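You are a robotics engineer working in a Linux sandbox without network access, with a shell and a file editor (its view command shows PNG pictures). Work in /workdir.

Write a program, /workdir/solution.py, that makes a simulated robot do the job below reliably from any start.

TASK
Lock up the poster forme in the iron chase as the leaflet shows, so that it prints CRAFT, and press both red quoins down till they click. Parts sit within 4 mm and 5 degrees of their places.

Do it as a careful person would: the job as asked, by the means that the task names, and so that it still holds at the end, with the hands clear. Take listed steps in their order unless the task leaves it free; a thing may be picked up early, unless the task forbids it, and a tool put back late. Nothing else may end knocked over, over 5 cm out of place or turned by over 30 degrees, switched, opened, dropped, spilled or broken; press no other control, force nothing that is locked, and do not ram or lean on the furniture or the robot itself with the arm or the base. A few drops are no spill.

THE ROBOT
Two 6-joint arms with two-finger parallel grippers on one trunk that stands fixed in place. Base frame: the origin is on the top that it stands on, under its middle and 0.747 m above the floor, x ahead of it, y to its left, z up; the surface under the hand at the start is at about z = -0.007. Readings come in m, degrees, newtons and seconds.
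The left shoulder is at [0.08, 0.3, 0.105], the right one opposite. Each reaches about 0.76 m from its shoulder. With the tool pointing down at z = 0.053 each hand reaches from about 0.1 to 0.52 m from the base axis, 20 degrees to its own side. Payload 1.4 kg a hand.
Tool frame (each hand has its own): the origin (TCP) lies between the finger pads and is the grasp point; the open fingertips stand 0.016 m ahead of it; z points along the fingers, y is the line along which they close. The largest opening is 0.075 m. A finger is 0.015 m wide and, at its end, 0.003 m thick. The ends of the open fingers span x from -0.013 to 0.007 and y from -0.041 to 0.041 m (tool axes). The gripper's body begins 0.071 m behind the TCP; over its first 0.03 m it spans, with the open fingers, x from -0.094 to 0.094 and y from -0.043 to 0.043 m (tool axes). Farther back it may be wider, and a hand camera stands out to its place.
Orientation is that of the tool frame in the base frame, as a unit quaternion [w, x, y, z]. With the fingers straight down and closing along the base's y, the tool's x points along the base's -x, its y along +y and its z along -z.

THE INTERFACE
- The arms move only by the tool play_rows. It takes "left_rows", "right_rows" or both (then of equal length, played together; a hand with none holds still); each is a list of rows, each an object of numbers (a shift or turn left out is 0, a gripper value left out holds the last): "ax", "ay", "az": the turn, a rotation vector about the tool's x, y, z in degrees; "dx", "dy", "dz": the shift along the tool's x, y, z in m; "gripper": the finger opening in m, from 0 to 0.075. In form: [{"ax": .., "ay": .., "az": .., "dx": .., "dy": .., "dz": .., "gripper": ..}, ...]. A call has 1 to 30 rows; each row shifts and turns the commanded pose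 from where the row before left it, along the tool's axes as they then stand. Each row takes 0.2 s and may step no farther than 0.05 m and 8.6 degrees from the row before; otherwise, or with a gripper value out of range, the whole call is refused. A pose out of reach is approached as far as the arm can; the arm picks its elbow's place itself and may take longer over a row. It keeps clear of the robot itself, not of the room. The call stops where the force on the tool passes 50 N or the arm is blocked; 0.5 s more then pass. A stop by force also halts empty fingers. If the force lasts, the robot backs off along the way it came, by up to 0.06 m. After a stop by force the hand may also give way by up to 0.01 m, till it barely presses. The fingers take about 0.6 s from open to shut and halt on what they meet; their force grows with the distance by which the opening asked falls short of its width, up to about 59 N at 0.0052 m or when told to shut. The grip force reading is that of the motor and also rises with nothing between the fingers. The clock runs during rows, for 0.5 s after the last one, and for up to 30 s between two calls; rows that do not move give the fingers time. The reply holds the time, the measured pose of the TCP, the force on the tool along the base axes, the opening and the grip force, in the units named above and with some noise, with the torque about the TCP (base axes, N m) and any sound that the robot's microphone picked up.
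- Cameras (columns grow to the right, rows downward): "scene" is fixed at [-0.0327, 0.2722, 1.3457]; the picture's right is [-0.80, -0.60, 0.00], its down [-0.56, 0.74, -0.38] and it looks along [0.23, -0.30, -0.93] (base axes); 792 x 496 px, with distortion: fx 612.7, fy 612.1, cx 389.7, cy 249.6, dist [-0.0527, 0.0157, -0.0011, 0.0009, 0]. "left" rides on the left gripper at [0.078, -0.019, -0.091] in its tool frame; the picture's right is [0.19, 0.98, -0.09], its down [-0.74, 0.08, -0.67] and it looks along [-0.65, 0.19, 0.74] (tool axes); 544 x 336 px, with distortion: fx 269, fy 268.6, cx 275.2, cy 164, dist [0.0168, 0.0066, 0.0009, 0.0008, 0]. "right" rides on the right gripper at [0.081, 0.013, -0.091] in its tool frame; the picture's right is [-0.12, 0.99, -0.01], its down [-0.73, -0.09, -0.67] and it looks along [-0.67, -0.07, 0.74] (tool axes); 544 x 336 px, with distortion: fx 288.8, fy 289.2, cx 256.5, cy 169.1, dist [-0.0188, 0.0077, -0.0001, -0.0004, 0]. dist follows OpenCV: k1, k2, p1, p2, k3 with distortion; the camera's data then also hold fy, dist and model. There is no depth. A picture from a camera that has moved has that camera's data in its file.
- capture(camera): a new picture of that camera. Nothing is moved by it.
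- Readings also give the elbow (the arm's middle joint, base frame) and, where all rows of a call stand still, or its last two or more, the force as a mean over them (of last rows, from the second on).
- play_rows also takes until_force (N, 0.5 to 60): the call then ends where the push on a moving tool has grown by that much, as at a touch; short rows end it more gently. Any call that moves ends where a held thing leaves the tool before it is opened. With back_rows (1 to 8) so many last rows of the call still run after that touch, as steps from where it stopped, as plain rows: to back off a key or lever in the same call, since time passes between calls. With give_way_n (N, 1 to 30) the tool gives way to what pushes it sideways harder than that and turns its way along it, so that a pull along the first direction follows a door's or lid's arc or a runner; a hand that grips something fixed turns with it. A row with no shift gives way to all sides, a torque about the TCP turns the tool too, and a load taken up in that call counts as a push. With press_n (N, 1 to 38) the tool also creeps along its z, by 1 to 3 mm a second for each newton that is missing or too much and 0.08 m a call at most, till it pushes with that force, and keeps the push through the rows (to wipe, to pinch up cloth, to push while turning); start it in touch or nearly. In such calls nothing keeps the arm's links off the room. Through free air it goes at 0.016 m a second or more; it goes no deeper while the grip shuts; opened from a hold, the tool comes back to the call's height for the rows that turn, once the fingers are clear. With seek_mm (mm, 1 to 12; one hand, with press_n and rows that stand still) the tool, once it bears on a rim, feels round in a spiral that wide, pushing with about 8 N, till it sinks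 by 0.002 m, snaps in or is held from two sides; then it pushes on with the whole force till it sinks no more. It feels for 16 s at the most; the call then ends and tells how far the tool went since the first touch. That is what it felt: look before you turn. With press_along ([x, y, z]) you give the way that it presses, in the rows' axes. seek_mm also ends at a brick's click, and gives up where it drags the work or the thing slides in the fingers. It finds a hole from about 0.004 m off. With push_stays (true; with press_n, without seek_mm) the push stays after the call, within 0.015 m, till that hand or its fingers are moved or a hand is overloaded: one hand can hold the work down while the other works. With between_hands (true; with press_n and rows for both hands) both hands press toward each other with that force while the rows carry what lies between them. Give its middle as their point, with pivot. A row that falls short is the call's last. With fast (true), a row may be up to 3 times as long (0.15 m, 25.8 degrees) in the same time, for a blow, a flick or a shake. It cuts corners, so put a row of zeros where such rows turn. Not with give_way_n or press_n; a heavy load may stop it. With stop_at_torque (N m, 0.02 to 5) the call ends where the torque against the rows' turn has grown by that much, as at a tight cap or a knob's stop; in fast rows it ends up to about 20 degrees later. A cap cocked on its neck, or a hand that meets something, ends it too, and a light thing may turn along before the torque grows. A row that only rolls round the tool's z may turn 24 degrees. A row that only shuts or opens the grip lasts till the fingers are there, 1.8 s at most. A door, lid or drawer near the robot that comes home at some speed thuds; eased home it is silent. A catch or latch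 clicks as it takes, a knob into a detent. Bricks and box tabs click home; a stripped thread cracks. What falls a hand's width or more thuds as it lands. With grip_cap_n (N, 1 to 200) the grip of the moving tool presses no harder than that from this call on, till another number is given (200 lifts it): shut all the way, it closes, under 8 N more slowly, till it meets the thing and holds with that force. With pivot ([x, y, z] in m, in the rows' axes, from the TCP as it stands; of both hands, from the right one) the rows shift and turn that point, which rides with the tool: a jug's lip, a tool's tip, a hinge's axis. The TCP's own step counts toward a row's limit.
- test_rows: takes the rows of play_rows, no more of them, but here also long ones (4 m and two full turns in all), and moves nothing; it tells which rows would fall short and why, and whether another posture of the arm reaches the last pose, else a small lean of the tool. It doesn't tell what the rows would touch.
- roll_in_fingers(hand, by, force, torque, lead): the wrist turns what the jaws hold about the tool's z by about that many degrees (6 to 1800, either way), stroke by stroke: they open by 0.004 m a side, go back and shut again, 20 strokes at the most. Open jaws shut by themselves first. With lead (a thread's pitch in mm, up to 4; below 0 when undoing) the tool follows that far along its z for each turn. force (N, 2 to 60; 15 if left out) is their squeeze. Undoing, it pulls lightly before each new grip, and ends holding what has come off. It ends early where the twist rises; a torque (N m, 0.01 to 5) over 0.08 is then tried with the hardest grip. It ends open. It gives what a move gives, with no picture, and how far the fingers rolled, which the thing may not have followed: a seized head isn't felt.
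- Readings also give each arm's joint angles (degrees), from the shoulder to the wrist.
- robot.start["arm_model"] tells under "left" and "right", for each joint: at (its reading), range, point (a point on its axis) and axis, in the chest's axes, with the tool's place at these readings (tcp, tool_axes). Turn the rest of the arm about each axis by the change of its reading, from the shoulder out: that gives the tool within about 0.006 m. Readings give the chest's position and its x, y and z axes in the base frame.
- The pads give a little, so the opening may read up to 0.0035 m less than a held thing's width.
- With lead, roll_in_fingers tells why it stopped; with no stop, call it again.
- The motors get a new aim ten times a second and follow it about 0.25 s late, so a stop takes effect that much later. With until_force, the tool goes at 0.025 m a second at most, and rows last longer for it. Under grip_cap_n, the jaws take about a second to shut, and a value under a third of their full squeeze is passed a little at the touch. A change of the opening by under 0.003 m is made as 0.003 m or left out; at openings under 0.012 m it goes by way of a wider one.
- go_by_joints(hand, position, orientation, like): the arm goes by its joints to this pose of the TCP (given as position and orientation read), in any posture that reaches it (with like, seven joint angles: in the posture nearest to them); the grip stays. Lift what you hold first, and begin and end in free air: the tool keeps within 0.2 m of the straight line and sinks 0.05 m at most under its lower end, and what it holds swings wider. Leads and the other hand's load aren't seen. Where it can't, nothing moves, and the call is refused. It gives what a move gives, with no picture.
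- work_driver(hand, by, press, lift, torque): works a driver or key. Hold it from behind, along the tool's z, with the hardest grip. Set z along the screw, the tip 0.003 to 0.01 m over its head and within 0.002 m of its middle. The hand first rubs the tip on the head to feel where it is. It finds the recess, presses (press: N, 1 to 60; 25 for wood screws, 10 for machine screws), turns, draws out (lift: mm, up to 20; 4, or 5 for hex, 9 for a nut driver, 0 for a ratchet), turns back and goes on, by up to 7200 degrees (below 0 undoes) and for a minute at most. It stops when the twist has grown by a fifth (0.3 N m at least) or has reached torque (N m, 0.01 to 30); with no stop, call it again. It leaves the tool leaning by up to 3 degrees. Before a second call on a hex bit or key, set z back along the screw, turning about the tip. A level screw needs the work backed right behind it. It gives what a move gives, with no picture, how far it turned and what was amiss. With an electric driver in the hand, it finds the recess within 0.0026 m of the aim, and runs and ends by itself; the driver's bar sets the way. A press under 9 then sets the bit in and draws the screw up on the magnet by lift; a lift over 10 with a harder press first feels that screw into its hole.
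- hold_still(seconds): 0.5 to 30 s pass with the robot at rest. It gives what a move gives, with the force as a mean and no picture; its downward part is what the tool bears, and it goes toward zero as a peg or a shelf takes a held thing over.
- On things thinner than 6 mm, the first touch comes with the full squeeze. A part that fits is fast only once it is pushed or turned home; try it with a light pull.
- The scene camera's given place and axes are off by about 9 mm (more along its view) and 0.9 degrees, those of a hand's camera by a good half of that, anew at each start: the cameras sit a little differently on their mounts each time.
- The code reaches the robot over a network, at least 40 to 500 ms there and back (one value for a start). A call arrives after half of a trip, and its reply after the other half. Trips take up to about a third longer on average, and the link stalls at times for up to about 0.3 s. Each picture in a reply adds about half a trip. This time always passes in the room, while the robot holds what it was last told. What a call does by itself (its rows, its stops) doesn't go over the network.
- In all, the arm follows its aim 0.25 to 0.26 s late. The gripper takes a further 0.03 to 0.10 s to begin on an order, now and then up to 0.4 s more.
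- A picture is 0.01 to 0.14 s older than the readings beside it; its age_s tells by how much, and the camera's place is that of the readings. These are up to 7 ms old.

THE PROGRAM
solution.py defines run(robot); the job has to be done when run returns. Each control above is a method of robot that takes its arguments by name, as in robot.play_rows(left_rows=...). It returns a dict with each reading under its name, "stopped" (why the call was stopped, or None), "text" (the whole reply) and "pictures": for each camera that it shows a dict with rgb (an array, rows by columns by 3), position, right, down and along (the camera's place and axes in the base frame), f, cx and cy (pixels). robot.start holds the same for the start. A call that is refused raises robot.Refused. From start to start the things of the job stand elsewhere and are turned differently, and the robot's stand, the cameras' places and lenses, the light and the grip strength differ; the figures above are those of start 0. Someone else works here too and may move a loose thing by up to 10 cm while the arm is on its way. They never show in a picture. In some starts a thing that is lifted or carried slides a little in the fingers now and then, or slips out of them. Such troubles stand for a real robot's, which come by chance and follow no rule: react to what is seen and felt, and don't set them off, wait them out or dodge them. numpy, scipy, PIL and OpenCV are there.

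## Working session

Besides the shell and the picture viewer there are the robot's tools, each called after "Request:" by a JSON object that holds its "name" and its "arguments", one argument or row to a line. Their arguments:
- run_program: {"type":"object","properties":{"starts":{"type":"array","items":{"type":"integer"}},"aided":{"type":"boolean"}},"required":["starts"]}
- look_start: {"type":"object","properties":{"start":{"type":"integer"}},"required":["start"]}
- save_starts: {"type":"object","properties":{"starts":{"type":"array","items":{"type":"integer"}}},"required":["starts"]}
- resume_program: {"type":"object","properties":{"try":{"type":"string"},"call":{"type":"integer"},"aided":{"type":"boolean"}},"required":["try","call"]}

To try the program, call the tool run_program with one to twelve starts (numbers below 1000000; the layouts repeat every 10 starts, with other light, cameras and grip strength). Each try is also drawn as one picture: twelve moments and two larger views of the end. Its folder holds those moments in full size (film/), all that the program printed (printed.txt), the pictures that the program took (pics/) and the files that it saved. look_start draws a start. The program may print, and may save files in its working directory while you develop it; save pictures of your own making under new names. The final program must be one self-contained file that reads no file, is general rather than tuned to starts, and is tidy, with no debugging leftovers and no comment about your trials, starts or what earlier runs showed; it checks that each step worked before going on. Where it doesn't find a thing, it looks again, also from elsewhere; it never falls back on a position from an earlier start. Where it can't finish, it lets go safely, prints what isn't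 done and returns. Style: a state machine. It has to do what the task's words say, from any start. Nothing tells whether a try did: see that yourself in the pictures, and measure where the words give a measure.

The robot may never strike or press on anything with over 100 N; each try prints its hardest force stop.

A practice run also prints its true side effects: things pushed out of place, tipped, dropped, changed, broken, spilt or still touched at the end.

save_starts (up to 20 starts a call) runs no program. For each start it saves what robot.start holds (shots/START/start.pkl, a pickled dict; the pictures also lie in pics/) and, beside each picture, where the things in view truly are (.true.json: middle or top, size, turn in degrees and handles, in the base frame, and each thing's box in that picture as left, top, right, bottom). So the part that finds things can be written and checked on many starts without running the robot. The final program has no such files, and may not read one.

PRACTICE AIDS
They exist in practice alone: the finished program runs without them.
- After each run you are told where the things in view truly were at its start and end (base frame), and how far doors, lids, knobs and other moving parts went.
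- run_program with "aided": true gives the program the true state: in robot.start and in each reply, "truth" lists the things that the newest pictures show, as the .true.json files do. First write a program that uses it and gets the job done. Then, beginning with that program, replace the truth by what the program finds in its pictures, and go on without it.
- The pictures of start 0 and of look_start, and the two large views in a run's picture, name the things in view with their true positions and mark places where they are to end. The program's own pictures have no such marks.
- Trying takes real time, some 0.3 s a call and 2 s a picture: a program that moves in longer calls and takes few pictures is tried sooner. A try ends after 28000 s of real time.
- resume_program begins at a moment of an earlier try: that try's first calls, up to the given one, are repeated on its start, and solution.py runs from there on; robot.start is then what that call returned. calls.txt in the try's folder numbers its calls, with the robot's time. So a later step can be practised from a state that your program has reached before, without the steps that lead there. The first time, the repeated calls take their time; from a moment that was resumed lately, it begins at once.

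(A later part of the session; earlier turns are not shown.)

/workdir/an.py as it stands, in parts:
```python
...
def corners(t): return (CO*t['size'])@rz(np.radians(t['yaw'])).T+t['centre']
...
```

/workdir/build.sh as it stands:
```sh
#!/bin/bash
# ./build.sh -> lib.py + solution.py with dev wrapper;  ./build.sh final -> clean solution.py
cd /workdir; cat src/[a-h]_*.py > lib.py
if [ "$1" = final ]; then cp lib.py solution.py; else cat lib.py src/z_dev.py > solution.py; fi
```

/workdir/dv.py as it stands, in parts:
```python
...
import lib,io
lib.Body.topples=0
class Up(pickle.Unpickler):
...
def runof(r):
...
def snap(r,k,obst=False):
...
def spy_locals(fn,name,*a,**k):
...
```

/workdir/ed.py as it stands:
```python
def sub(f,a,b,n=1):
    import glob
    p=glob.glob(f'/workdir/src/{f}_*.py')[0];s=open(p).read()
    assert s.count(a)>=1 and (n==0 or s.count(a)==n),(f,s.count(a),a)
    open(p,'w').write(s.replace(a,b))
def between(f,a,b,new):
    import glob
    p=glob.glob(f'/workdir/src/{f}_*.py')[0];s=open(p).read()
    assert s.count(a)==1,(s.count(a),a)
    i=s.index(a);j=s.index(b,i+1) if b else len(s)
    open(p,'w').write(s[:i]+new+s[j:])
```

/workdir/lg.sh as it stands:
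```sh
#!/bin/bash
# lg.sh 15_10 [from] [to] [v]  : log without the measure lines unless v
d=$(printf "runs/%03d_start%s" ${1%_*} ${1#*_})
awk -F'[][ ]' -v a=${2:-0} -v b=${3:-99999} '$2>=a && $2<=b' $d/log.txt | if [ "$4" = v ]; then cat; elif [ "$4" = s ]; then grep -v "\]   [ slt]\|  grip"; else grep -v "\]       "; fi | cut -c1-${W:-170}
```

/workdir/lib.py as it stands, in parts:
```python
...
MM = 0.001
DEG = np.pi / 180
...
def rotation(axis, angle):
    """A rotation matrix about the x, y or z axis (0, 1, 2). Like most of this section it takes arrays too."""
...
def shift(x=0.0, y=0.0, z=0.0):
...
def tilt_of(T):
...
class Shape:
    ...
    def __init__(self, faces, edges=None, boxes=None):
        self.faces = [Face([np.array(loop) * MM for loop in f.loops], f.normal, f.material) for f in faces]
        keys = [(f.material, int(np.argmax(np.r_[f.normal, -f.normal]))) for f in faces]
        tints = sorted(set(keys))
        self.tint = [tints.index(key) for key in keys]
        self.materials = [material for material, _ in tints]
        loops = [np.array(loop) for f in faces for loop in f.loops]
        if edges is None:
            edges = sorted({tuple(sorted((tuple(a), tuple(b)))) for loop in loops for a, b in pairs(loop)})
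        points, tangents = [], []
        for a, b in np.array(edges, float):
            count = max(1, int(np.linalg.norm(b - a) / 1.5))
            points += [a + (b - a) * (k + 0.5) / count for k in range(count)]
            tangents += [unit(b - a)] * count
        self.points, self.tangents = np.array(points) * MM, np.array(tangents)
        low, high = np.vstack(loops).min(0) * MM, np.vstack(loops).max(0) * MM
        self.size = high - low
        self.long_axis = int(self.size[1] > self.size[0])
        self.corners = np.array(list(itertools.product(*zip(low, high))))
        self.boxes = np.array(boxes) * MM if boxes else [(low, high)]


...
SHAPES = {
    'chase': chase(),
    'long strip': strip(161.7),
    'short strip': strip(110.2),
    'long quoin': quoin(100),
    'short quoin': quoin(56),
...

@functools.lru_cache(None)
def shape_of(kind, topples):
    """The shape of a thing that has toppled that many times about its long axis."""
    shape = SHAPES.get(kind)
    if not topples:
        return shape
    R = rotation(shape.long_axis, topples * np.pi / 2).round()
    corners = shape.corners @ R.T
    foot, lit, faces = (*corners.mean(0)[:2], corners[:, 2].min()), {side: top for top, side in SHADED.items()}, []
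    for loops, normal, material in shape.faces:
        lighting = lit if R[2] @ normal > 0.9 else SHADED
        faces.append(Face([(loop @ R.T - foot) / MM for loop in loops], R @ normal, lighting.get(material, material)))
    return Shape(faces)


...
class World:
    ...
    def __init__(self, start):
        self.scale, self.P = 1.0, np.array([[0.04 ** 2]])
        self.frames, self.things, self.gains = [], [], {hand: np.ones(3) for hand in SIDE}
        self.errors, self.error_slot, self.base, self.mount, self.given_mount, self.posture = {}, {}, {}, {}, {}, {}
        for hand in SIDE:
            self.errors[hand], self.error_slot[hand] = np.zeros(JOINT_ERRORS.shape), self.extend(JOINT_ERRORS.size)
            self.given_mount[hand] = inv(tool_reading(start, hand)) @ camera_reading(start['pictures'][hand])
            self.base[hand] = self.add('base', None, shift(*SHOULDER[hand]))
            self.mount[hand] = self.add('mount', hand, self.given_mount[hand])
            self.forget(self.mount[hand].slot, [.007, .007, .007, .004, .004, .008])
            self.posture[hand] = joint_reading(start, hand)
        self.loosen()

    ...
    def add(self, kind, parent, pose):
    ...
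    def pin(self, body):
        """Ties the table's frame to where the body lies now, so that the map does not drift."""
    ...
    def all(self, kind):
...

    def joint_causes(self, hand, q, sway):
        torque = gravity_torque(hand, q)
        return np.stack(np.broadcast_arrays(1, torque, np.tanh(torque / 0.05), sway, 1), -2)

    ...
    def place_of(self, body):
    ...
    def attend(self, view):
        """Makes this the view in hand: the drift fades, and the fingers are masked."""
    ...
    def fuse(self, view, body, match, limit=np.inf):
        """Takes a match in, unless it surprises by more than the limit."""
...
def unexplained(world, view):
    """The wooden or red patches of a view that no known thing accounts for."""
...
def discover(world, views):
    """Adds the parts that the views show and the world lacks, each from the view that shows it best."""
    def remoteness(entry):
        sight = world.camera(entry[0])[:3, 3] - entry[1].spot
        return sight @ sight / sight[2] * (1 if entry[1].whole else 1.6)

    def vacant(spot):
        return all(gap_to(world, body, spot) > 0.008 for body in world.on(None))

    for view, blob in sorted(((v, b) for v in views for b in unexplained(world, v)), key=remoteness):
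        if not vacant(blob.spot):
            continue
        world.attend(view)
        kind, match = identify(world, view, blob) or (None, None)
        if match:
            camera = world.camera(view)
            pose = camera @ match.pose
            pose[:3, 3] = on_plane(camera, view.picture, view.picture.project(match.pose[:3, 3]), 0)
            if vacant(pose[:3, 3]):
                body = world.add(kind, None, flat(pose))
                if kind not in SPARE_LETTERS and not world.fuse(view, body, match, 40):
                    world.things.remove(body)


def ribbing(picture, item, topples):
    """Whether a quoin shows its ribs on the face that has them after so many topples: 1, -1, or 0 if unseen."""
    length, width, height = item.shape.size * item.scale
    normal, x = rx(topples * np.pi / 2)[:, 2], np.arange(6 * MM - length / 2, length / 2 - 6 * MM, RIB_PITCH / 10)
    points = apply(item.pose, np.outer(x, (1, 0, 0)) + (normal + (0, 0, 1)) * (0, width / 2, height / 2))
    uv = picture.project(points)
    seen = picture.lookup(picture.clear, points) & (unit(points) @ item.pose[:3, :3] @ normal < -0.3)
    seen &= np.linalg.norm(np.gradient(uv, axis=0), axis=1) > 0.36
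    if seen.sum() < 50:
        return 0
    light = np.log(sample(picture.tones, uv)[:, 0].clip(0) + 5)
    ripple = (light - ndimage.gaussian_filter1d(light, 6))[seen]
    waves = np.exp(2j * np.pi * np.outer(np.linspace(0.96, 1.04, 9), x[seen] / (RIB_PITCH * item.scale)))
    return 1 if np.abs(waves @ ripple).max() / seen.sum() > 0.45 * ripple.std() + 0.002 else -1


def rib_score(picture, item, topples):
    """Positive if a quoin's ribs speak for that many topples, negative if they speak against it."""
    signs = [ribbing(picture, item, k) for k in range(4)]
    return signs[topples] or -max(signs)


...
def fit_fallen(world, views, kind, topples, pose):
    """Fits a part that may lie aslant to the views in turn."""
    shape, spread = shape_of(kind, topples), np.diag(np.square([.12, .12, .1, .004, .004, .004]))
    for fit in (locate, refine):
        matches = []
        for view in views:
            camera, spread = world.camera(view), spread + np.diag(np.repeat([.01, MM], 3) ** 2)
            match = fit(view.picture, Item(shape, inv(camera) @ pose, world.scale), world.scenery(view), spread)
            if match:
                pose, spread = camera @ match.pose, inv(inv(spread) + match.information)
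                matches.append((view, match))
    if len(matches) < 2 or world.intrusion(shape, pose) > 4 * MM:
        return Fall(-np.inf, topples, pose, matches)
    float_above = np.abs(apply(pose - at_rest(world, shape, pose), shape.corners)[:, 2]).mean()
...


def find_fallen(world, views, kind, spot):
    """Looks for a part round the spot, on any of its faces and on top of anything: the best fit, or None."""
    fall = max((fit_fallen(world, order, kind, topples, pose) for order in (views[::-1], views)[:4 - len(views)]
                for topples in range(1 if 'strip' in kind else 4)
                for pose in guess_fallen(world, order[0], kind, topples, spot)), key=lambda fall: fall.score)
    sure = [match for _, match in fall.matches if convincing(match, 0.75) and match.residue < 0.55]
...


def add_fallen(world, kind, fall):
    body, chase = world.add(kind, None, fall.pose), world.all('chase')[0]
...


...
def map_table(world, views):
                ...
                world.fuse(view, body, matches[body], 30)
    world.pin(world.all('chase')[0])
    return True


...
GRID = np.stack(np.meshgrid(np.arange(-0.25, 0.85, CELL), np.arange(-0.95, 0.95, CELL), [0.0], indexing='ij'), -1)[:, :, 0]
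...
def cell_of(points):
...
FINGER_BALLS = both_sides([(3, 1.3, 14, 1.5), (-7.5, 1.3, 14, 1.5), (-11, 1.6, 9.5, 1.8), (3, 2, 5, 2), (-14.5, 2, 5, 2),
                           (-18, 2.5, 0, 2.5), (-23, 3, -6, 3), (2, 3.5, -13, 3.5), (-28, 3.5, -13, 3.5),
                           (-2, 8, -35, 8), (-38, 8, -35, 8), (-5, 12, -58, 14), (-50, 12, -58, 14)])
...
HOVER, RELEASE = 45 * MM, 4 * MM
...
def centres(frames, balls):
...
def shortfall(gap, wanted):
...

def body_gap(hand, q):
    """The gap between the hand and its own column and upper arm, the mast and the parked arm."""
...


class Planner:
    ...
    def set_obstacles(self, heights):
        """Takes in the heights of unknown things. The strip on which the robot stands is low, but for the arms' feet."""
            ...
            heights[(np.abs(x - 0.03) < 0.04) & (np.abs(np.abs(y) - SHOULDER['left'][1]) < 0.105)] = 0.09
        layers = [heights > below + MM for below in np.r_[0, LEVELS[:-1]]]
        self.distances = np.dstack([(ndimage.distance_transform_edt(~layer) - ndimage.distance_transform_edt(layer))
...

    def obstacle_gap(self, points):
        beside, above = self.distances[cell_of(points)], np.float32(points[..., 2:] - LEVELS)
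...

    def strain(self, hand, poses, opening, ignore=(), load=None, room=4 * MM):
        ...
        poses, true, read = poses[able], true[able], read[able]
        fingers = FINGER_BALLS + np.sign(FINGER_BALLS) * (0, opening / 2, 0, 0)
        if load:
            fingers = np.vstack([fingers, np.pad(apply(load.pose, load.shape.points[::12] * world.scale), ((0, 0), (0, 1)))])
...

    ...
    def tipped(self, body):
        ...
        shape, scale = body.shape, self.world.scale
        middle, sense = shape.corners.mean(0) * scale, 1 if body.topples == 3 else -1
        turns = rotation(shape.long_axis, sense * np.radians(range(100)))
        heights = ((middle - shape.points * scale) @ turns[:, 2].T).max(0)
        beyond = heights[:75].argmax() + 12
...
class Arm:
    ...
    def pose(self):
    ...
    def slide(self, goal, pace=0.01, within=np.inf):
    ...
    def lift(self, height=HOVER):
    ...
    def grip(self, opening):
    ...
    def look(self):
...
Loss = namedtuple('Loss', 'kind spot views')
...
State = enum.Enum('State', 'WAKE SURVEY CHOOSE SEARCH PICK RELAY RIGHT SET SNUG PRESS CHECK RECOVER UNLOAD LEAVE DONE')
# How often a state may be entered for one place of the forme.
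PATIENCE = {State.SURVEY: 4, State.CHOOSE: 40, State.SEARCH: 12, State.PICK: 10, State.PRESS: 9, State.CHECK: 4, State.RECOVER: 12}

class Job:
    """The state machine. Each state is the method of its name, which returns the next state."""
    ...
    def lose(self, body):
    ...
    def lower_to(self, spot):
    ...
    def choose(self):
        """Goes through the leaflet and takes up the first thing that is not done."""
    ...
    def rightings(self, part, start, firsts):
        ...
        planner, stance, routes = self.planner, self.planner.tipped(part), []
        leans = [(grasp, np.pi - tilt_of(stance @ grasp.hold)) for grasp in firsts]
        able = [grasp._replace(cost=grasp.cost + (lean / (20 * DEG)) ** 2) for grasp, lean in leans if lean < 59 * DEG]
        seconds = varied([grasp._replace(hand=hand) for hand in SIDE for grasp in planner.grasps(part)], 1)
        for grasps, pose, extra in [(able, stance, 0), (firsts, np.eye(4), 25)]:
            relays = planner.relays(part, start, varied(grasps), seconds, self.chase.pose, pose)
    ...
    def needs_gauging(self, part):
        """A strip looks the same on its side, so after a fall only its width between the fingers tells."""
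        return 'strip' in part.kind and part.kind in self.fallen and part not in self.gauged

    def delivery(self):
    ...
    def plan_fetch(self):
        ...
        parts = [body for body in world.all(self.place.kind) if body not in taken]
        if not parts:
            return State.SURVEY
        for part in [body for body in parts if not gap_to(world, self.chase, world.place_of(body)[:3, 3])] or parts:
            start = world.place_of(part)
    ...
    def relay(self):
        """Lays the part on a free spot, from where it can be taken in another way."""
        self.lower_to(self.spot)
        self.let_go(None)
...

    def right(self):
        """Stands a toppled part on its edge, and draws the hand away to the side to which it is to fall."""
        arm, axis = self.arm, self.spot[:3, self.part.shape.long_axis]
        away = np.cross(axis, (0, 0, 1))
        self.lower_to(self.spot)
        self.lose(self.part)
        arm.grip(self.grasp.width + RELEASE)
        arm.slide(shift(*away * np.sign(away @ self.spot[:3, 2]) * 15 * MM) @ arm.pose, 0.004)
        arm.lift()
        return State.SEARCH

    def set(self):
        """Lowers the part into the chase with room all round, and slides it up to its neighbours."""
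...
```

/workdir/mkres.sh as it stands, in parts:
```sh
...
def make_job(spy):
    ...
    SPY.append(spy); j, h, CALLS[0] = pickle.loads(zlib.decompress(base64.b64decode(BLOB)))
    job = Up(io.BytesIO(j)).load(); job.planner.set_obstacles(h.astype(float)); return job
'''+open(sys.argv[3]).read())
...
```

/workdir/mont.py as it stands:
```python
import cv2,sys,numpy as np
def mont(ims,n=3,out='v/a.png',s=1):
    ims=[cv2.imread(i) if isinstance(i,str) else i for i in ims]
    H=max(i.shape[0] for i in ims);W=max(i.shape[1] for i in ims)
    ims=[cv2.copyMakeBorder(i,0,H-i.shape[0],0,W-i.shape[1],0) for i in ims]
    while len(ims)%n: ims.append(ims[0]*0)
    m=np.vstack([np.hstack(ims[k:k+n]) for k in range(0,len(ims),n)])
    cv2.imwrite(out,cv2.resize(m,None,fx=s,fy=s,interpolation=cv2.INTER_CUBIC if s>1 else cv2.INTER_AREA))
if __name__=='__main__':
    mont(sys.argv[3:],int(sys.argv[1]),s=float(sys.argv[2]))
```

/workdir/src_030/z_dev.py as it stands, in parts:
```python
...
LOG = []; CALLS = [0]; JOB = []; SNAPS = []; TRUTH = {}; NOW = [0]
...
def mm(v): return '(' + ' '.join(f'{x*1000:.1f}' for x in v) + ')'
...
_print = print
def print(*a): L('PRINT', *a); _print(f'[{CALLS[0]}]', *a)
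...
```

```bash
cd /workdir && export OMP_NUM_THREADS=1 && cp -r src src_034 && cat > e13.py <<'E'
from ed import *
between('b','@functools.lru_cache(None)\ndef shape_of','    corners = shape.corners @ R.T','''def toppling(kind, lie):
    """The axis and the quarter turns by which a thing has toppled: lie 0 is upright, 1 to 3 rolled, 4 and 5 on end."""
    axis = int(SHAPES[kind].size.argmax())
    return (axis, lie) if lie < 4 else (1 - axis, 2 * lie - 7)


@functools.lru_cache(None)
def shape_of(kind, lie):
    shape = SHAPES.get(kind)
    if not lie:
        return shape
    axis, quarters = toppling(kind, lie)
    R = rotation(axis, quarters * np.pi / 2).round()
''')
sub('b','''        self.long_axis = int(self.size[1] > self.size[0])
''','')
sub('e','''        middle, sense = shape.corners.mean(0) * scale, 1 if body.topples == 3 else -1
        turns = rotation(shape.long_axis, sense * np.radians(range(100)))
''','''        middle, (axis, quarters) = shape.corners.mean(0) * scale, toppling(body.kind, body.lie)
        turns = rotation(axis, (1 if quarters == 3 else -1) * np.radians(range(100)))
''')
sub('d','on the face that has them after so many topples','on the face that has them in that lie')
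sub('d','speak for that many topples','speak for that lie')
sub('d','''    signs = [ribbing(picture, item, k) for k in range(4)]
''','''    if lie > 3:
        return 0
    signs = [ribbing(picture, item, k) for k in range(4)]
''')
sub('d','''    fall = max((fit''','''    lies = range(1 if 'strip' in kind else 4 if SHAPES[kind].size.max() > 0.06 else 6)
    fall = max((fit''')
sub('d',"for topples in range(1 if 'strip' in kind else 4)\n                for pose","for lie in lies for pose")
sub('d','''> 4 * MM:
        return Fall''','''> 4 * MM or world.is_stray(pose[:3, 3]):
        return Fall''')
sub('d','''        self.frames, self.things, self.gains = [], [], {''','''        self.frames, self.things, self.strays, self.gains = [], [], [], {''')
sub('d','''    def joint_causes(''','''    def is_stray(self, spot):
        return any(np.linalg.norm((spot - stray)[:2]) < 0.02 for stray in self.strays)

    def joint_causes(''')
sub('d','''def ribbing(''','''def find_strays(world, views):
    """The spots at which several views show something wooden or red that is no known thing; new ones first."""
    spots, strays = np.array([blob.spot for view in views for blob in unexplained(world, view)]), []
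    while len(spots):
        near = np.linalg.norm(spots[:, None] - spots, axis=2) < 0.012
        group = spots[near[near.sum(1).argmax()]]
        if len(group) < 3:
            break
        strays.append(group.mean(0) * (1, 1, 0))
        spots = spots[np.linalg.norm(spots - group.mean(0), axis=1) > 0.03]
    return sorted(strays, key=world.is_stray)


def ribbing(''')
sub('d','''    world.pin(world.all('chase')[0])
''','''    world.pin(world.all('chase')[0])
    world.strays = find_strays(world, views)
''')
sub('g','''        if not parts:
            return State.SURVEY
''','''        if not parts and world.strays:
            self.lost = Loss(self.place.kind, world.strays.pop(0), [])
            return State.SEARCH
        if not parts:
            return State.SURVEY
''')
between('g','    def right(self)','    def set(self)','''    def right(self):
        """Stands a toppled part on its edge and draws the fingers out lengthwise, so that it falls on its next face."""
        arm = self.arm
        self.lower_to(shift(z=-1 * MM) @ self.spot)
        self.lose(self.part)
        arm.grip(self.grasp.width + RELEASE)
        arm.slide(shift(z=2 * MM) @ arm.pose @ shift(z=-25 * MM), 0.02)
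        arm.lift()
        return State.SEARCH

''')
sub('g','''        return 'strip' in part.kind and part.kind in self.fallen and part not in self.gauged
''','''        return ('strip' in part.kind and part.kind in self.fallen and part not in self.gauged
                and self.tries[State.RIGHT, self.place] < 6)
''')
sub('g','State.CHOOSE: 40, State.SEARCH: 12, State.PICK: 10','State.CHOOSE: 60, State.SEARCH: 30, State.PICK: 14')
E
python3 e13.py; sed -i 's/\btopples\b/lie/g' src/[a-gz]_*.py t19.py; sed -i 's/lib.Body.topples=0/lib.Body.lie=0; lib.World.strays=[]/' dv.py; ./build.sh; grep -n "long_axis" lib.py; cat > t35.py <<'E'
from dv import *
for r,k0,k1 in [('34_54',8,32),('33_213',8,32),('33_217',8,32),('33_210',8,32),('33_215',8,32),('34_68',8,32),('34_54',57,81)]:
    J,_=snap(r,k1);W=J.world;views=[snap(r,k)[1] for k in range(k0,k1)]
    for v in views: W.attend(v)
    s,g=spy_locals(find_strays,'find_strays',W,views)
    allb=np.array([b.spot for v in views for b in unexplained(W,v)])
    print(r,runof(r)['snaps'][k0]['call'],len(allb),[(x[:2].round(3).tolist(),int((np.linalg.norm((allb-x)[:,:2],axis=1)<.015).sum())) for x in s],[b.kind for b in W.things if b.kind in 'EK'])
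E
python3 t35.py; python3 t19.py 34_54:211 34_54:215 | cut -c1-140
```

```text
34_54 26 47 [([0.465, 0.448], 4), ([0.599, 0.127], 3), ([0.59, 0.198], 3)] ['E']
33_213 26 51 [([0.283, 0.403], 6), ([0.567, -0.01], 3)] ['K']
33_217 26 39 [([0.459, 0.502], 3)] ['E']
33_210 26 44 [([0.582, 0.095], 5), ([0.582, -0.004], 3), ([0.583, -0.208], 4)] ['K', 'E']
33_215 26 35 [([0.528, -0.334], 4), ([0.522, -0.23], 3)] ['E', 'K']
34_68 26 37 [([0.423, 0.422], 4)] ['E']
34_54 220 57 [([0.27, 0.441], 7), ([0.591, 0.222], 3), ([0.587, 0.02], 3)] ['E']
34_54:211 F snap 55 found 8s
    5 0.56 [267. 443.   1.] tilt 0 float 1.3 ['s1.00 m0.02 r0.15 n92', 's0.94 m0.02 r0.22 n134']
    4 0.23 [268. 443.   2.] tilt 0 float 2.0 ['s0.99 m0.02 r0.15 n88', 's0.75 m0.05 r0.45 n132']
    2 -0.95 [259. 445.   4.] tilt 16 float 5.7 ['s0.55 m0.15 r0.55 n111', 's0.33 m0.48 r0.72 n62']
    1 -0.97 [259. 446.   2.] tilt 10 float 3.4 ['s0.54 m0.16 r0.56 n123', 's0.29 m0.40 r0.75 n108']
    3 -0.97 [260. 443.  20.] tilt 9 float 20.1 ['s0.62 m0.17 r0.53 n124', 's0.43 m0.33 r0.67 n106']
    0 -1.32 [270. 435.   7.] tilt 4 float 6.5 ['s0.38 m0.15 r0.62 n174', 's0.26 m0.29 r0.89 n173']
34_54:215 F snap 56 found 4s
    4 0.25 [268. 442.   2.] tilt 0 float 2.1 ['s0.86 m0.04 r0.21 n98', 's0.74 m0.05 r0.46 n125', 's0.95 m0.02 r0.16 n88']
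    5 -0.50 [267. 439.  -1.] tilt 8 float 2.0 ['s0.56 m0.07 r0.45 n91', 's0.45 m0.09 r0.56 n89', 's0.44 m0.08 r0.42 n104']
    3 -1.15 [270. 442.   9.] tilt 21 float 2.4 ['s0.35 m0.06 r0.46 n79', 's0.15 m0.27 r0.70 n107', 's0.05 m0.27 r0.76 n120']
    2 -1.21 [274. 446.   3.] tilt 14 float 4.5 ['s0.33 m0.05 r0.52 n97', 's0.11 m0.31 r0.67 n106', 's0.08 m0.33 r0.75 n97']
    1 -1.25 [273. 443.   4.] tilt 22 float 6.5 ['s0.28 m0.07 r0.49 n86', 's0.10 m0.28 r0.69 n107', 's0.10 m0.34 r0.74 n98']
    0 -1.36 [265. 440.   5.] tilt 35 float 26.5 ['s0.18 m0.19 r0.65 n117', 's0.15 m0.20 r0.67 n128', 's0.31 m0.20 r0.60 n99']
```

View /workdir/v/a.png

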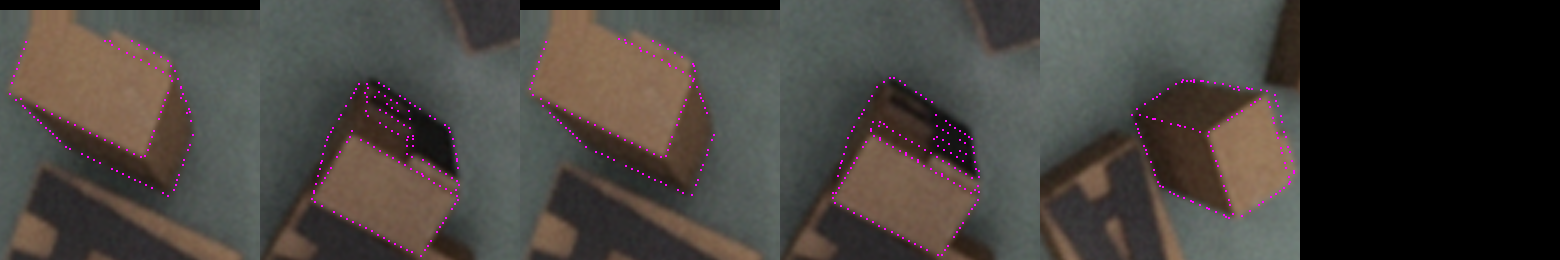

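```bash
cd /workdir && export OMP_NUM_THREADS=1 && cat > e14.py <<'E'
from ed import *
sub('e','''        layers = [heights''','''        self.heights = heights
        layers = [heights''')
sub('e','''    def obstacle_gap(''','''    def recognise(self, body):
        """Strikes a body from the unknown things, if it was among them."""
        if self.heights[cell_of(self.world.place_of(body)[:3, 3])] > 0:
            self.set_obstacles(self.heights * (gap_to(self.world, body, GRID) > 0.03))

    def obstacle_gap(''')
sub('d','''        world.fuse(view, body, match, 40)


def gap_to''','''        world.fuse(view, body, match, 40)
    return body


def gap_to''')
sub('g','add_fallen(world, kind, fall)','self.planner.recognise(add_fallen(world, kind, fall))')
E
python3 e14.py; sed -i 's/job = Up(io.BytesIO(j)).load(); /Body.lie = 0; World.strays = []; job = Up(io.BytesIO(j)).load(); /' mkres.sh; cat > x2.py <<'E'
def go(job):
    job.gauged.clear()
    old = Job.pick
    def pick(self):
        r = old(self); self.part.lie = 1; return State.CHOOSE
    Job.pick = pick
    state = State.CHOOSE
    while job.tries[State.RIGHT, 0] < 8 or state != State.CHOOSE:
        job.tries[state, 0] += 1
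        try: state = getattr(job, state.name.lower())()
        except Setback as e: print(e); state = State.RECOVER
    for l in LOG:
        if 'FALL' in l: _print([x for x in l.split('TRUE')[1].split('|') if '384.0 232' not in x])
E
grep "look #" runs/034_start57/log.txt | awk -F'[][ ]' '$2>420 && $2<432' | cut -c1-40; ./mkres.sh 34_57 103 x2.py
```

```text
[421 779s]   look #104 left (299.7 149.4
[428 792s]   look #105 left (300.1 153.2
resume at call 417
```

```bash
cd /workdir && ./mkres.sh 34_57 105 x2.py
```

```text
resume at call 428
```

Request:
{"name": "resume_program", "arguments": {
  "try": "034_start57",
  "call": 428,
  "aided": true
}}

```text
start 57: the program ran to its end; ended at 1293 s after 269 calls; force stops 0; side effects: none; picture: runs/035_start57/film.png
truly, at the start (base frame, m): iron chase middle [0.326, 0.219, 0.003], turned -97.0 degrees; wooden t letter middle [0.163, 0.467, 0.007], turned -104.0 degrees; wooden f letter middle [0.336, 0.432, 0.007], turned -177.0 degrees; wooden r letter middle [0.192, 0.371, 0.007], turned -161.0 degrees; wooden c letter middle [0.377, 0.619, 0.007], turned -109.0 degrees; wooden arrow block middle [0.305, 0.074, 0.007], turned -8.0 degrees; long furniture strip middle [0.264, -0.008, 0.003], turned 17.0 degrees; long furniture strip middle [0.463, 0.333, 0.003], turned -68.0 degrees; short furniture strip middle [0.366, -0.184, 0.003], turned 146.0 degrees; long wedge quoin middle [0.38, -0.066, 0.006], turned -62.0 degrees; short wedge quoin middle [0.19, 0.135, 0.006], turned 59.0 degrees; tub middle [0.566, -0.279, 0.06], turned -160.0 degrees; wooden k letter middle [0.463, 0.491, 0.015], turned 115.0 degrees; poster forme leaflet middle [0.612, 0.166, 0.128], turned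 -96.0 degrees; wooden e letter middle [0.308, 0.515, 0.006], turned -50.0 degrees; developer tank middle [0.566, 0.573, 0.061], turned 59.0 degrees
truly, at the end (base frame, m): iron chase middle [0.327, 0.22, 0.003], turned -97.0 degrees; wooden t letter middle [0.359, 0.299, 0.011], turned -97.0 degrees; wooden f letter middle [0.356, 0.272, 0.011], turned -97.0 degrees; wooden a letter middle [0.352, 0.241, 0.011], turned -97.0 degrees; wooden r letter middle [0.348, 0.206, 0.011], turned -97.0 degrees; wooden c letter middle [0.344, 0.175, 0.011], turned -97.0 degrees; wooden arrow block middle [0.315, 0.24, 0.011], turned -97.0 degrees; long furniture strip middle [0.384, 0.232, 0.007], turned 83.0 degrees; long furniture strip middle [0.465, 0.349, 0.004], turned -91.0 degrees; short furniture strip middle [0.366, -0.184, 0.003], turned 146.0 degrees; wooden k letter middle [0.463, 0.491, 0.015], turned 115.0 degrees; poster forme leaflet middle [0.612, 0.166, 0.128], turned -96.0 degrees; wooden e letter middle [0.308, 0.515, 0.006], turned -50.0 degrees; developer tank middle [0.566, 0.573, 0.061], turned 59.0 degrees; tub middle [0.566, -0.279, 0.06], turned -160.0 degrees; cardboard core middle [0.31, 0.74, 0.141], turned -172.0 degrees
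[462] the long strip is not where it was
[' (466.0 357.0 4.0) yaw -90.0 tilt 90 z (-4.0 12.0)']
[' (472.0 261.0 4.0) yaw -89.0 tilt 90 z (-4.0 12.0)']
[' (468.0 356.0 4.0) yaw -68.0 tilt 90 z (-4.0 12.0)']
[' (451.0 355.0 3.0) yaw -91.0 tilt 0 z (-4.0 11.0)']
[' (469.0 355.0 3.0) yaw -89.0 tilt 0 z (-4.0 11.0)']
[' (474.0 356.0 3.0) yaw -88.0 tilt 0 z (-4.0 11.0)']
[' (454.0 355.0 4.0) yaw -89.0 tilt 90 z (-4.0 12.0)']
[' (454.0 355.0 4.0) yaw -89.0 tilt 90 z (-4.0 12.0)']
[' (466.0 353.0 4.0) yaw -89.0 tilt 90 z (-4.0 12.0)']
[' (465.0 349.0 4.0) yaw -91.0 tilt 90 z (-4.0 12.0)']
calls 697 looks 44 t 1292 cpu 74 scale 0.950 clicked 0
```

```bash
cd /workdir && export OMP_NUM_THREADS=1 && W=120 ./lg.sh 35_57 438 452 | head -14; cat > x2.py <<'E'
def tr(arm, tag):
    arm.look(); t = [x for x in arm.robot.last['truth'] if 'long furn' in x['name'] and abs(x['centre'][0]-.384) > .01]
    _print(tag, mm(arm.pose[:3, 3]), t and (t[0]['centre'], t[0]['yaw'], t[0]['tilt'], t[0]['foot_top_z']), arm.force)
def go(job):
    job.gauged.clear()
    job.choose(); job.pick(); job.part.lie = 1; _print(job.choose()); self = job; arm = job.arm
    self.lower_to(shift(z=-1 * MM) @ self.spot); _print(arm.pose.round(2), 180 - tilt_of(arm.pose) / DEG, tilt_of(self.spot) / DEG); tr(arm, 'down')
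    arm.grip(self.grasp.width + RELEASE); tr(arm, 'open')
    for k in range(4):
        arm.slide(arm.pose @ shift(z=-6 * MM), 0.02); tr(arm, 'back')
E
./mkres.sh 34_57 105 x2.py
```

```text
[438 810s]   slide n=1 miss 1.7/inf (0.2 0.1 -1.7) z (67.3) F [-0.2, -0.5, -0.5]
[439 810s] RIGHT foot strip cpu 5
[441 817s]   travel left (443.1 373.9 63.0) err (-1.0 0.2 -2.3)
[442 817s]   look #2 left (441.4 374.9 59.3) <-31.4 6.4 139.1 -13.4 57.4 67.7>
[443 820s]   slide n=1 miss 1.6/2.0 (-0.6 0.2 -1.5) z (26.1) F [0.1, 0.3, 1.0]
[445 823s]   grip (19.9 20.7)
[446 825s]   slide n=1 miss 0.9/inf (0.3 -0.9 0.1) z (37.5) F [1.2, 0.5, -0.5]
[447 827s]   slide n=1 miss 0.3/inf (0.1 0.2 -0.2) z (82.6) F [0.0, -0.2, -2.4]
[447 827s] SEARCH foot strip cpu 5
[451 837s]   travel left (385.6 362.6 137.8) err (-1.1 -0.4 -0.6)
[452 837s]   look #3 left (384.5 362.2 137.1) <4.9 -12.6 125.7 38.0 108.1 -95.9>
[452 837s] SEARCH foot strip cpu 6
resume at call 428
```

Request:
{"name": "resume_program", "arguments": {
  "try": "034_start57",
  "call": 428,
  "aided": true
}}

```text
start 57: the program ran to its end; ended at 833 s after 28 calls; force stops 0; side effects: none; picture: runs/036_start57/film.png
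truly, at the start (base frame, m): iron chase middle [0.326, 0.219, 0.003], turned -97.0 degrees; wooden t letter middle [0.163, 0.467, 0.007], turned -104.0 degrees; wooden f letter middle [0.336, 0.432, 0.007], turned -177.0 degrees; wooden r letter middle [0.192, 0.371, 0.007], turned -161.0 degrees; wooden c letter middle [0.377, 0.619, 0.007], turned -109.0 degrees; wooden arrow block middle [0.305, 0.074, 0.007], turned -8.0 degrees; long furniture strip middle [0.264, -0.008, 0.003], turned 17.0 degrees; long furniture strip middle [0.463, 0.333, 0.003], turned -68.0 degrees; short furniture strip middle [0.366, -0.184, 0.003], turned 146.0 degrees; long wedge quoin middle [0.38, -0.066, 0.006], turned -62.0 degrees; short wedge quoin middle [0.19, 0.135, 0.006], turned 59.0 degrees; tub middle [0.566, -0.279, 0.06], turned -160.0 degrees; wooden k letter middle [0.463, 0.491, 0.015], turned 115.0 degrees; poster forme leaflet middle [0.612, 0.166, 0.128], turned -96.0 degrees; wooden e letter middle [0.308, 0.515, 0.006], turned -50.0 degrees; developer tank middle [0.566, 0.573, 0.061], turned 59.0 degrees
truly, at the end (base frame, m): iron chase middle [0.327, 0.22, 0.003], turned -97.0 degrees; wooden f letter middle [0.356, 0.272, 0.011], turned -97.0 degrees; wooden a letter middle [0.352, 0.241, 0.011], turned -97.0 degrees; wooden r letter middle [0.348, 0.206, 0.011], turned -97.0 degrees; wooden c letter middle [0.344, 0.175, 0.011], turned -97.0 degrees; wooden arrow block middle [0.315, 0.24, 0.011], turned -97.0 degrees; long furniture strip middle [0.384, 0.232, 0.007], turned 83.0 degrees; long furniture strip middle [0.464, 0.355, 0.004], turned -90.0 degrees; short furniture strip middle [0.366, -0.184, 0.003], turned 146.0 degrees; long wedge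 quoin middle [0.38, -0.066, 0.006], turned -62.0 degrees; short wedge quoin middle [0.19, 0.135, 0.006], turned 59.0 degrees; wooden k letter middle [0.463, 0.491, 0.015], turned 115.0 degrees; wooden e letter middle [0.308, 0.515, 0.006], turned -50.0 degrees; developer tank middle [0.566, 0.573, 0.061], turned 59.0 degrees; poster forme leaflet middle [0.612, 0.166, 0.128], turned -96.0 degrees; cardboard core middle [0.31, 0.74, 0.141], turned -172.0 degrees
State.RIGHT
[[-0.12 -0.59  0.8   0.44]
 [-0.99  0.   -0.14  0.37]
 [ 0.08 -0.81 -0.58  0.02]
 [ 0.    0.    0.    1.  ]] 54.42638729638466 54.99999999999999
down (442.1 373.2 18.9) ([0.453, 0.355, 0.007], -89.0, 36, [-0.004, 0.018]) [0.2, -0.3, 2.0]
open (444.5 373.2 22.1) ([0.459, 0.355, 0.006], -90.0, 63, [-0.004, 0.017]) [0.7, -0.2, 1.3]
back (439.1 373.4 24.4) ([0.457, 0.355, 0.007], -90.0, 53, [-0.004, 0.018]) [1.5, -0.2, -1.5]
back (434.1 375.2 27.6) ([0.464, 0.355, 0.004], -90.0, 90, [-0.004, 0.012]) [1.2, 0.4, -0.1]
back (429.4 375.8 30.2) ([0.464, 0.355, 0.004], -90.0, 90, [-0.004, 0.012]) [0.2, -0.6, -0.8]
back (424.9 376.6 34.0) ([0.464, 0.355, 0.004], -90.0, 90, [-0.004, 0.012]) [1.8, 0.4, -0.1]
calls 456 looks 9 t 832 cpu 5 scale 0.951 clicked 0
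```

```bash
cd /workdir && export OMP_NUM_THREADS=1 && cat > e15.py <<'E'
from ed import *
sub('g','''        leans = [(grasp, np.pi - tilt_of(stance @ grasp.hold)) for grasp in firsts]
        able = [grasp._replace(cost=grasp.cost + (lean / (20 * DEG)) ** 2) for grasp, lean in leans if lean < 59 * DEG]
''','''        able = [g._replace(cost=g.cost + cost) for g in firsts if (cost := tipping_cost(g, stance)) < np.inf]
''')
sub('g','self.lower_to(shift(z=-1 * MM) @ self.spot)','self.lower_to(self.spot)')
sub('e','''def body_gap(''','''def finger_balls(opening):
    return FINGER_BALLS + np.sign(FINGER_BALLS) * (0, opening / 2, 0, 0)


def tipping_cost(grasp, stance):
    """The cost of letting a part go in a tipped stance: the hand leans, and the lower finger must clear the table."""
    pose, fingers = stance @ grasp.hold, finger_balls(grasp.width + RELEASE)
    lean, room = np.pi - tilt_of(pose), (centres(pose, fingers)[:, 2] - fingers[:, 3]).min()
    return (lean / (20 * DEG)) ** 2 + 20 * shortfall(room, 6 * MM) if lean < 59 * DEG and room > 1.5 * MM else np.inf


def body_gap(''')
sub('e','''        fingers = FINGER_BALLS + np.sign(FINGER_BALLS) * (0, opening / 2, 0, 0)
        if load''','''        fingers = finger_balls(opening)
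        if load''')
E
python3 e15.py; cat > x3.py <<'E'
def go(job):
    job.gauged.clear()
    old = Job.search
    def search(self):
        r = old(self)
        if r == State.CHOOSE: self.world.things[-1].lie = 1; self.gauged.add(self.world.things[-1])
        return r
    Job.search = search
    state = State.CHOOSE
    while job.tries[State.RIGHT, 0] < 8 or state != State.CHOOSE:
        job.tries[state, 0] += 1
        if job.tries[state, 0] > 40: break
        try: state = getattr(job, state.name.lower())()
        except Setback as e: print(e); state = State.RECOVER
    for l in LOG:
        if 'FALL' in l: _print([x for x in l.split('TRUE')[1].split('|') if '384.0 232' not in x])
E
./mkres.sh 34_57 105 x3.py
```

```text
resume at call 428
```

Request:
{"name": "resume_program", "arguments": {
  "try": "034_start57",
  "call": 428,
  "aided": true
}}

```text
start 57: the program ran to its end; ended at 1541 s after 366 calls; force stops 0; side effects: none; picture: runs/037_start57/film.png
truly, at the start (base frame, m): iron chase middle [0.326, 0.219, 0.003], turned -97.0 degrees; wooden t letter middle [0.163, 0.467, 0.007], turned -104.0 degrees; wooden f letter middle [0.336, 0.432, 0.007], turned -177.0 degrees; wooden r letter middle [0.192, 0.371, 0.007], turned -161.0 degrees; wooden c letter middle [0.377, 0.619, 0.007], turned -109.0 degrees; wooden arrow block middle [0.305, 0.074, 0.007], turned -8.0 degrees; long furniture strip middle [0.264, -0.008, 0.003], turned 17.0 degrees; long furniture strip middle [0.463, 0.333, 0.003], turned -68.0 degrees; short furniture strip middle [0.366, -0.184, 0.003], turned 146.0 degrees; long wedge quoin middle [0.38, -0.066, 0.006], turned -62.0 degrees; short wedge quoin middle [0.19, 0.135, 0.006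], turned 59.0 degrees; tub middle [0.566, -0.279, 0.06], turned -160.0 degrees; wooden k letter middle [0.463, 0.491, 0.015], turned 115.0 degrees; poster forme leaflet middle [0.612, 0.166, 0.128], turned -96.0 degrees; wooden e letter middle [0.308, 0.515, 0.006], turned -50.0 degrees; developer tank middle [0.566, 0.573, 0.061], turned 59.0 degrees
truly, at the end (base frame, m): iron chase middle [0.327, 0.22, 0.003], turned -97.0 degrees; wooden t letter middle [0.359, 0.299, 0.011], turned -97.0 degrees; wooden f letter middle [0.356, 0.272, 0.011], turned -97.0 degrees; wooden a letter middle [0.352, 0.241, 0.011], turned -97.0 degrees; wooden r letter middle [0.348, 0.206, 0.011], turned -97.0 degrees; wooden arrow block middle [0.315, 0.24, 0.011], turned -97.0 degrees; long furniture strip middle [0.384, 0.232, 0.007], turned 83.0 degrees; long furniture strip middle [0.46, 0.372, 0.003], turned -90.0 degrees; short furniture strip middle [0.366, -0.184, 0.003], turned 146.0 degrees; long wedge quoin middle [0.38, -0.066, 0.006], turned -62.0 degrees; short wedge quoin middle [0.19, 0.135, 0.006], turned 59.0 degrees; wooden k letter middle [0.463, 0.491, 0.015], turned 115.0 degrees; developer tank middle [0.566, 0.573, 0.061], turned 59.0 degrees; poster forme leaflet middle [0.612, 0.166, 0.128], turned -96.0 degrees; wooden e letter middle [0.308, 0.515, 0.006], turned -50.0 degrees; tub middle [0.566, -0.279, 0.06], turned -160.0 degrees
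[482] the long strip is not where it was
[667] the fingers did not close on the long strip
[' (464.0 358.0 4.0) yaw -89.0 tilt 90 z (-4.0 12.0)']
[' (470.0 263.0 4.0) yaw -89.0 tilt 90 z (-4.0 12.0)']
[' (470.0 263.0 4.0) yaw -89.0 tilt 90 z (-4.0 12.0)']
[' (450.0 377.0 4.0) yaw -68.0 tilt 90 z (-4.0 12.0)']
[' (476.0 376.0 4.0) yaw -90.0 tilt 90 z (-4.0 12.0)']
[' (460.0 372.0 3.0) yaw -90.0 tilt 0 z (-4.0 11.0)']
[' (466.0 370.0 4.0) yaw -90.0 tilt 90 z (-4.0 12.0)']
[' (467.0 373.0 52.0) yaw -90.0 tilt 145 z (40.0 63.0)']
[' (464.0 368.0 4.0) yaw -90.0 tilt 90 z (-4.0 12.0)']
[' (460.0 372.0 3.0) yaw -90.0 tilt 0 z (-4.0 11.0)']
calls 794 looks 78 t 1540 cpu 160 scale 0.951 clicked 0
```

```bash
cd /workdir && export OMP_NUM_THREADS=1 && W=110 ./lg.sh 37_57 428 560 s | grep -v "SEARCH\|FALL" | head -16; cat > x4.py <<'E'
def tr(arm, tag):
    arm.look(); t = [x for x in arm.robot.last['truth'] if 'long furn' in x['name'] and abs(x['centre'][0]-.384) > .01]
    _print(len(SNAPS)-1, tag, mm(arm.pose[:3, 3]), t and (t[0]['centre'], t[0]['yaw'], t[0]['tilt'], t[0]['foot_top_z']), arm.force)
def go(job):
    job.gauged.clear(); self = job
    [p for p in job.world.all('long strip') if not p.parent][0].lie = 1
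    job.choose(); _print(job.pick(), job.grasp.hold.round(3)); arm = job.arm; tr(arm, 'up')
    self.lower_to(self.spot); _print(180 - tilt_of(arm.pose) / DEG, tilt_of(self.spot) / DEG); tr(arm, 'down')
    arm.grip(self.grasp.width + RELEASE); tr(arm, 'open')
    for k in range(3):
        arm.slide(arm.pose @ shift(z=-4 * MM), 0.02); tr(arm, 'back')
E
./mkres.sh 34_57 105 x4.py
```

```text
[430 0s] PICK foot strip cpu 1
[430 0s]   grasp left w 15.9 cost 1.2 tilt 8 at (451.4 287.5 0.2) 
[439 809s] RELAY foot strip cpu 5
[449 823s] PICK foot strip cpu 9
[449 823s]   grasp left w 14.9 cost 18.1 tilt 0 at (453.4 348.2 0.0) relay (461.5 350.0)
[457 840s] RIGHT foot strip cpu 9
[479 881s] PICK foot strip cpu 17
[479 881s]   grasp left w 14.9 cost 18.9 tilt 0 at (462.7 349.8 0.1) relay (461.5 350.0)
[482 892s] PRINT the long strip is not where it was
[482 892s] RECOVER foot strip cpu 17
[494 914s] SURVEY foot strip cpu 25
[552 1049s]   => scale 0.9519 [('chase', '(313.8 223.5)'), ('short quoin', '(177.7 138.4)'), ('E', '(310.0 508
[554 1049s] PICK foot strip cpu 85
[554 1049s]   grasp left w 15.9 cost 1.9 tilt 8 at (456.5 265.7 0.1) 
resume at call 428
```

Request:
{"name": "resume_program", "arguments": {
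  "try": "034_start57",
  "call": 428,
  "aided": true
}}

```text
start 57: the program ran to its end; ended at 840 s after 30 calls; force stops 0; side effects: the hand isn't clear of fm foot; picture: runs/038_start57/film.png
truly, at the start (base frame, m): iron chase middle [0.326, 0.219, 0.003], turned -97.0 degrees; wooden t letter middle [0.163, 0.467, 0.007], turned -104.0 degrees; wooden f letter middle [0.336, 0.432, 0.007], turned -177.0 degrees; wooden r letter middle [0.192, 0.371, 0.007], turned -161.0 degrees; wooden c letter middle [0.377, 0.619, 0.007], turned -109.0 degrees; wooden arrow block middle [0.305, 0.074, 0.007], turned -8.0 degrees; long furniture strip middle [0.264, -0.008, 0.003], turned 17.0 degrees; long furniture strip middle [0.463, 0.333, 0.003], turned -68.0 degrees; short furniture strip middle [0.366, -0.184, 0.003], turned 146.0 degrees; long wedge quoin middle [0.38, -0.066, 0.006], turned -62.0 degrees; short wedge quoin middle [0.19, 0.135, 0.006], turned 59.0 degrees; tub middle [0.566, -0.279, 0.06], turned -160.0 degrees; wooden k letter middle [0.463, 0.491, 0.015], turned 115.0 degrees; poster forme leaflet middle [0.612, 0.166, 0.128], turned -96.0 degrees; wooden e letter middle [0.308, 0.515, 0.006], turned -50.0 degrees; developer tank middle [0.566, 0.573, 0.061], turned 59.0 degrees
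truly, at the end (base frame, m): iron chase middle [0.327, 0.22, 0.003], turned -97.0 degrees; wooden f letter middle [0.356, 0.272, 0.011], turned -97.0 degrees; wooden a letter middle [0.352, 0.241, 0.011], turned -97.0 degrees; wooden r letter middle [0.348, 0.206, 0.011], turned -97.0 degrees; wooden c letter middle [0.344, 0.175, 0.011], turned -97.0 degrees; wooden arrow block middle [0.315, 0.24, 0.011], turned -97.0 degrees; long furniture strip middle [0.384, 0.232, 0.007], turned 83.0 degrees; long furniture strip middle [0.449, 0.357, 0.003], turned -89.0 degrees; short furniture strip middle [0.366, -0.184, 0.003], turned 146.0 degrees; long wedge quoin middle [0.38, -0.066, 0.006], turned -62.0 degrees; short wedge quoin middle [0.19, 0.135, 0.006], turned 59.0 degrees; wooden k letter middle [0.463, 0.491, 0.015], turned 115.0 degrees; wooden e letter middle [0.308, 0.515, 0.006], turned -50.0 degrees; developer tank middle [0.566, 0.573, 0.061], turned 59.0 degrees; poster forme leaflet middle [0.612, 0.166, 0.128], turned -96.0 degrees; cardboard core middle [0.31, 0.74, 0.141], turned -172.0 degrees
State.RIGHT [[-0.99   0.    -0.139  0.024]
 [ 0.     1.     0.     0.   ]
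 [ 0.139  0.    -0.99   0.027]
 [ 0.     0.     0.     1.   ]]
2 up (450.3 311.5 69.3) ([0.452, 0.294, 0.047], -88.0, 90, [0.039, 0.055]) [-0.3, 0.4, -0.3]
55.41951508177158 54.99999999999999
4 down (438.7 373.4 22.7) ([0.454, 0.357, 0.007], -88.0, 35, [-0.004, 0.019]) [0.9, 1.0, 0.1]
5 open (438.6 373.7 22.8) ([0.454, 0.357, 0.006], -89.0, 31, [-0.004, 0.017]) [0.2, 0.0, 0.4]
6 back (434.7 374.0 23.0) ([0.452, 0.357, 0.006], -89.0, 23, [-0.004, 0.016]) [-0.1, -0.3, -0.7]
7 back (432.0 375.2 25.2) ([0.449, 0.357, 0.003], -89.0, 0, [-0.004, 0.011]) [1.2, 0.7, -0.7]
8 back (428.8 376.7 27.9) ([0.449, 0.357, 0.003], -89.0, 0, [-0.004, 0.011]) [2.0, 0.1, -1.1]
calls 458 looks 9 t 840 cpu 7 scale 0.951 clicked 0
```

```bash
cd /workdir && export OMP_NUM_THREADS=1 && cat > e15.py <<'E'
from ed import *
sub('g','arm.slide(shift(z=2 * MM) @ arm.pose @ shift(z=-25 * MM), 0.02)','arm.slide(shift(z=-2 * MM) @ arm.pose @ shift(z=-20 * MM), 0.002)')
sub('g','(firsts, np.eye(4), 25)','(firsts, np.eye(4), 40)')
E
python3 e15.py; ./mkres.sh 34_57 105 x3.py
```

```text
resume at call 428
```

Request:
{"name": "resume_program", "arguments": {
  "try": "034_start57",
  "call": 428,
  "aided": true
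}}

```text
start 57: the program ran to its end; ended at 1752 s after 424 calls; force stops 0; side effects: none; picture: runs/039_start57/film.png
truly, at the start (base frame, m): iron chase middle [0.326, 0.219, 0.003], turned -97.0 degrees; wooden t letter middle [0.163, 0.467, 0.007], turned -104.0 degrees; wooden f letter middle [0.336, 0.432, 0.007], turned -177.0 degrees; wooden r letter middle [0.192, 0.371, 0.007], turned -161.0 degrees; wooden c letter middle [0.377, 0.619, 0.007], turned -109.0 degrees; wooden arrow block middle [0.305, 0.074, 0.007], turned -8.0 degrees; long furniture strip middle [0.264, -0.008, 0.003], turned 17.0 degrees; long furniture strip middle [0.463, 0.333, 0.003], turned -68.0 degrees; short furniture strip middle [0.366, -0.184, 0.003], turned 146.0 degrees; long wedge quoin middle [0.38, -0.066, 0.006], turned -62.0 degrees; short wedge quoin middle [0.19, 0.135, 0.006], turned 59.0 degrees; tub middle [0.566, -0.279, 0.06], turned -160.0 degrees; wooden k letter middle [0.463, 0.491, 0.015], turned 115.0 degrees; poster forme leaflet middle [0.612, 0.166, 0.128], turned -96.0 degrees; wooden e letter middle [0.308, 0.515, 0.006], turned -50.0 degrees; developer tank middle [0.566, 0.573, 0.061], turned 59.0 degrees
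truly, at the end (base frame, m): iron chase middle [0.327, 0.22, 0.003], turned -97.0 degrees; wooden t letter middle [0.359, 0.299, 0.011], turned -97.0 degrees; wooden f letter middle [0.356, 0.272, 0.011], turned -97.0 degrees; wooden a letter middle [0.352, 0.241, 0.011], turned -97.0 degrees; wooden r letter middle [0.348, 0.206, 0.011], turned -97.0 degrees; wooden c letter middle [0.344, 0.175, 0.011], turned -97.0 degrees; wooden arrow block middle [0.315, 0.24, 0.011], turned -97.0 degrees; long furniture strip middle [0.384, 0.232, 0.007], turned 83.0 degrees; long furniture strip middle [0.454, 0.355, 0.004], turned -65.0 degrees; long wedge quoin middle [0.38, -0.066, 0.006], turned -62.0 degrees; wooden k letter middle [0.463, 0.491, 0.015], turned 115.0 degrees; wooden e letter middle [0.308, 0.515, 0.006], turned -50.0 degrees; developer tank middle [0.566, 0.573, 0.061], turned 59.0 degrees; poster forme leaflet middle [0.612, 0.166, 0.128], turned -96.0 degrees; cardboard core middle [0.31, 0.74, 0.141], turned -172.0 degrees; tub middle [0.566, -0.279, 0.06], turned -160.0 degrees
[545] the long strip is not where it was
[' (463.0 360.0 4.0) yaw -88.0 tilt 90 z (-4.0 12.0)']
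[' (463.0 360.0 4.0) yaw -88.0 tilt 90 z (-4.0 12.0)']
[' (469.0 265.0 4.0) yaw -88.0 tilt 90 z (-4.0 12.0)']
[' (469.0 265.0 4.0) yaw -88.0 tilt 90 z (-4.0 12.0)']
[' (444.0 350.0 3.0) yaw -68.0 tilt 0 z (-4.0 11.0)']
[' (447.0 352.0 4.0) yaw -67.0 tilt 90 z (-4.0 12.0)']
[' (457.0 353.0 4.0) yaw -67.0 tilt 90 z (-4.0 12.0)']
[' (458.0 354.0 4.0) yaw -67.0 tilt 90 z (-4.0 12.0)']
[' (456.0 352.0 4.0) yaw -67.0 tilt 90 z (-4.0 12.0)']
[' (456.0 353.0 4.0) yaw -66.0 tilt 90 z (-4.0 12.0)']
[' (456.0 353.0 4.0) yaw -66.0 tilt 90 z (-4.0 12.0)']
[' (454.0 355.0 4.0) yaw -65.0 tilt 90 z (-4.0 12.0)']
calls 852 looks 102 t 1751 cpu 217 scale 0.951 clicked 0
```

```bash
cd /workdir && export OMP_NUM_THREADS=1 && cat x3.py > x5.py; cat >> x5.py <<'E'
def tr(arm):
    arm.look(); t = [x for x in arm.robot.last['truth'] if 'long furn' in x['name'] and abs(x['centre'][0]-.384) > .01]
    return f"{mm(arm.pose[[0,2], 3])} F{arm.force[2]} " + (f"x{t[0]['centre'][0]*1000:.0f} t{t[0]['tilt']} z{t[0]['foot_top_z'][0]*1000:.0f}" if t else '-')
def right(self):
    arm = self.arm; o = [len(SNAPS)]
    self.lower_to(self.spot); o += [f'goal {arm.goal[2,3]*1000:.1f} lean {180 - tilt_of(arm.pose) / DEG:.0f} roll {self.grasp.hold[2,1]:.2f}', tr(arm)]
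    self.lose(self.part)
    arm.grip(self.grasp.width + RELEASE); o.append(tr(arm))
    arm.slide(shift(z=-2 * MM) @ arm.pose @ shift(z=-20 * MM), 0.002); o.append(tr(arm))
    arm.lift(); _print(*o, sep=' | ')
    return State.SEARCH
Job.right = right
E
sed -i 's/State.RIGHT, 0\] < 8/State.RIGHT, 0] < 6/; s/    for l in LOG:/    for l in []:/' x5.py; ./mkres.sh 34_57 105 x5.py
```

```text
resume at call 428
```

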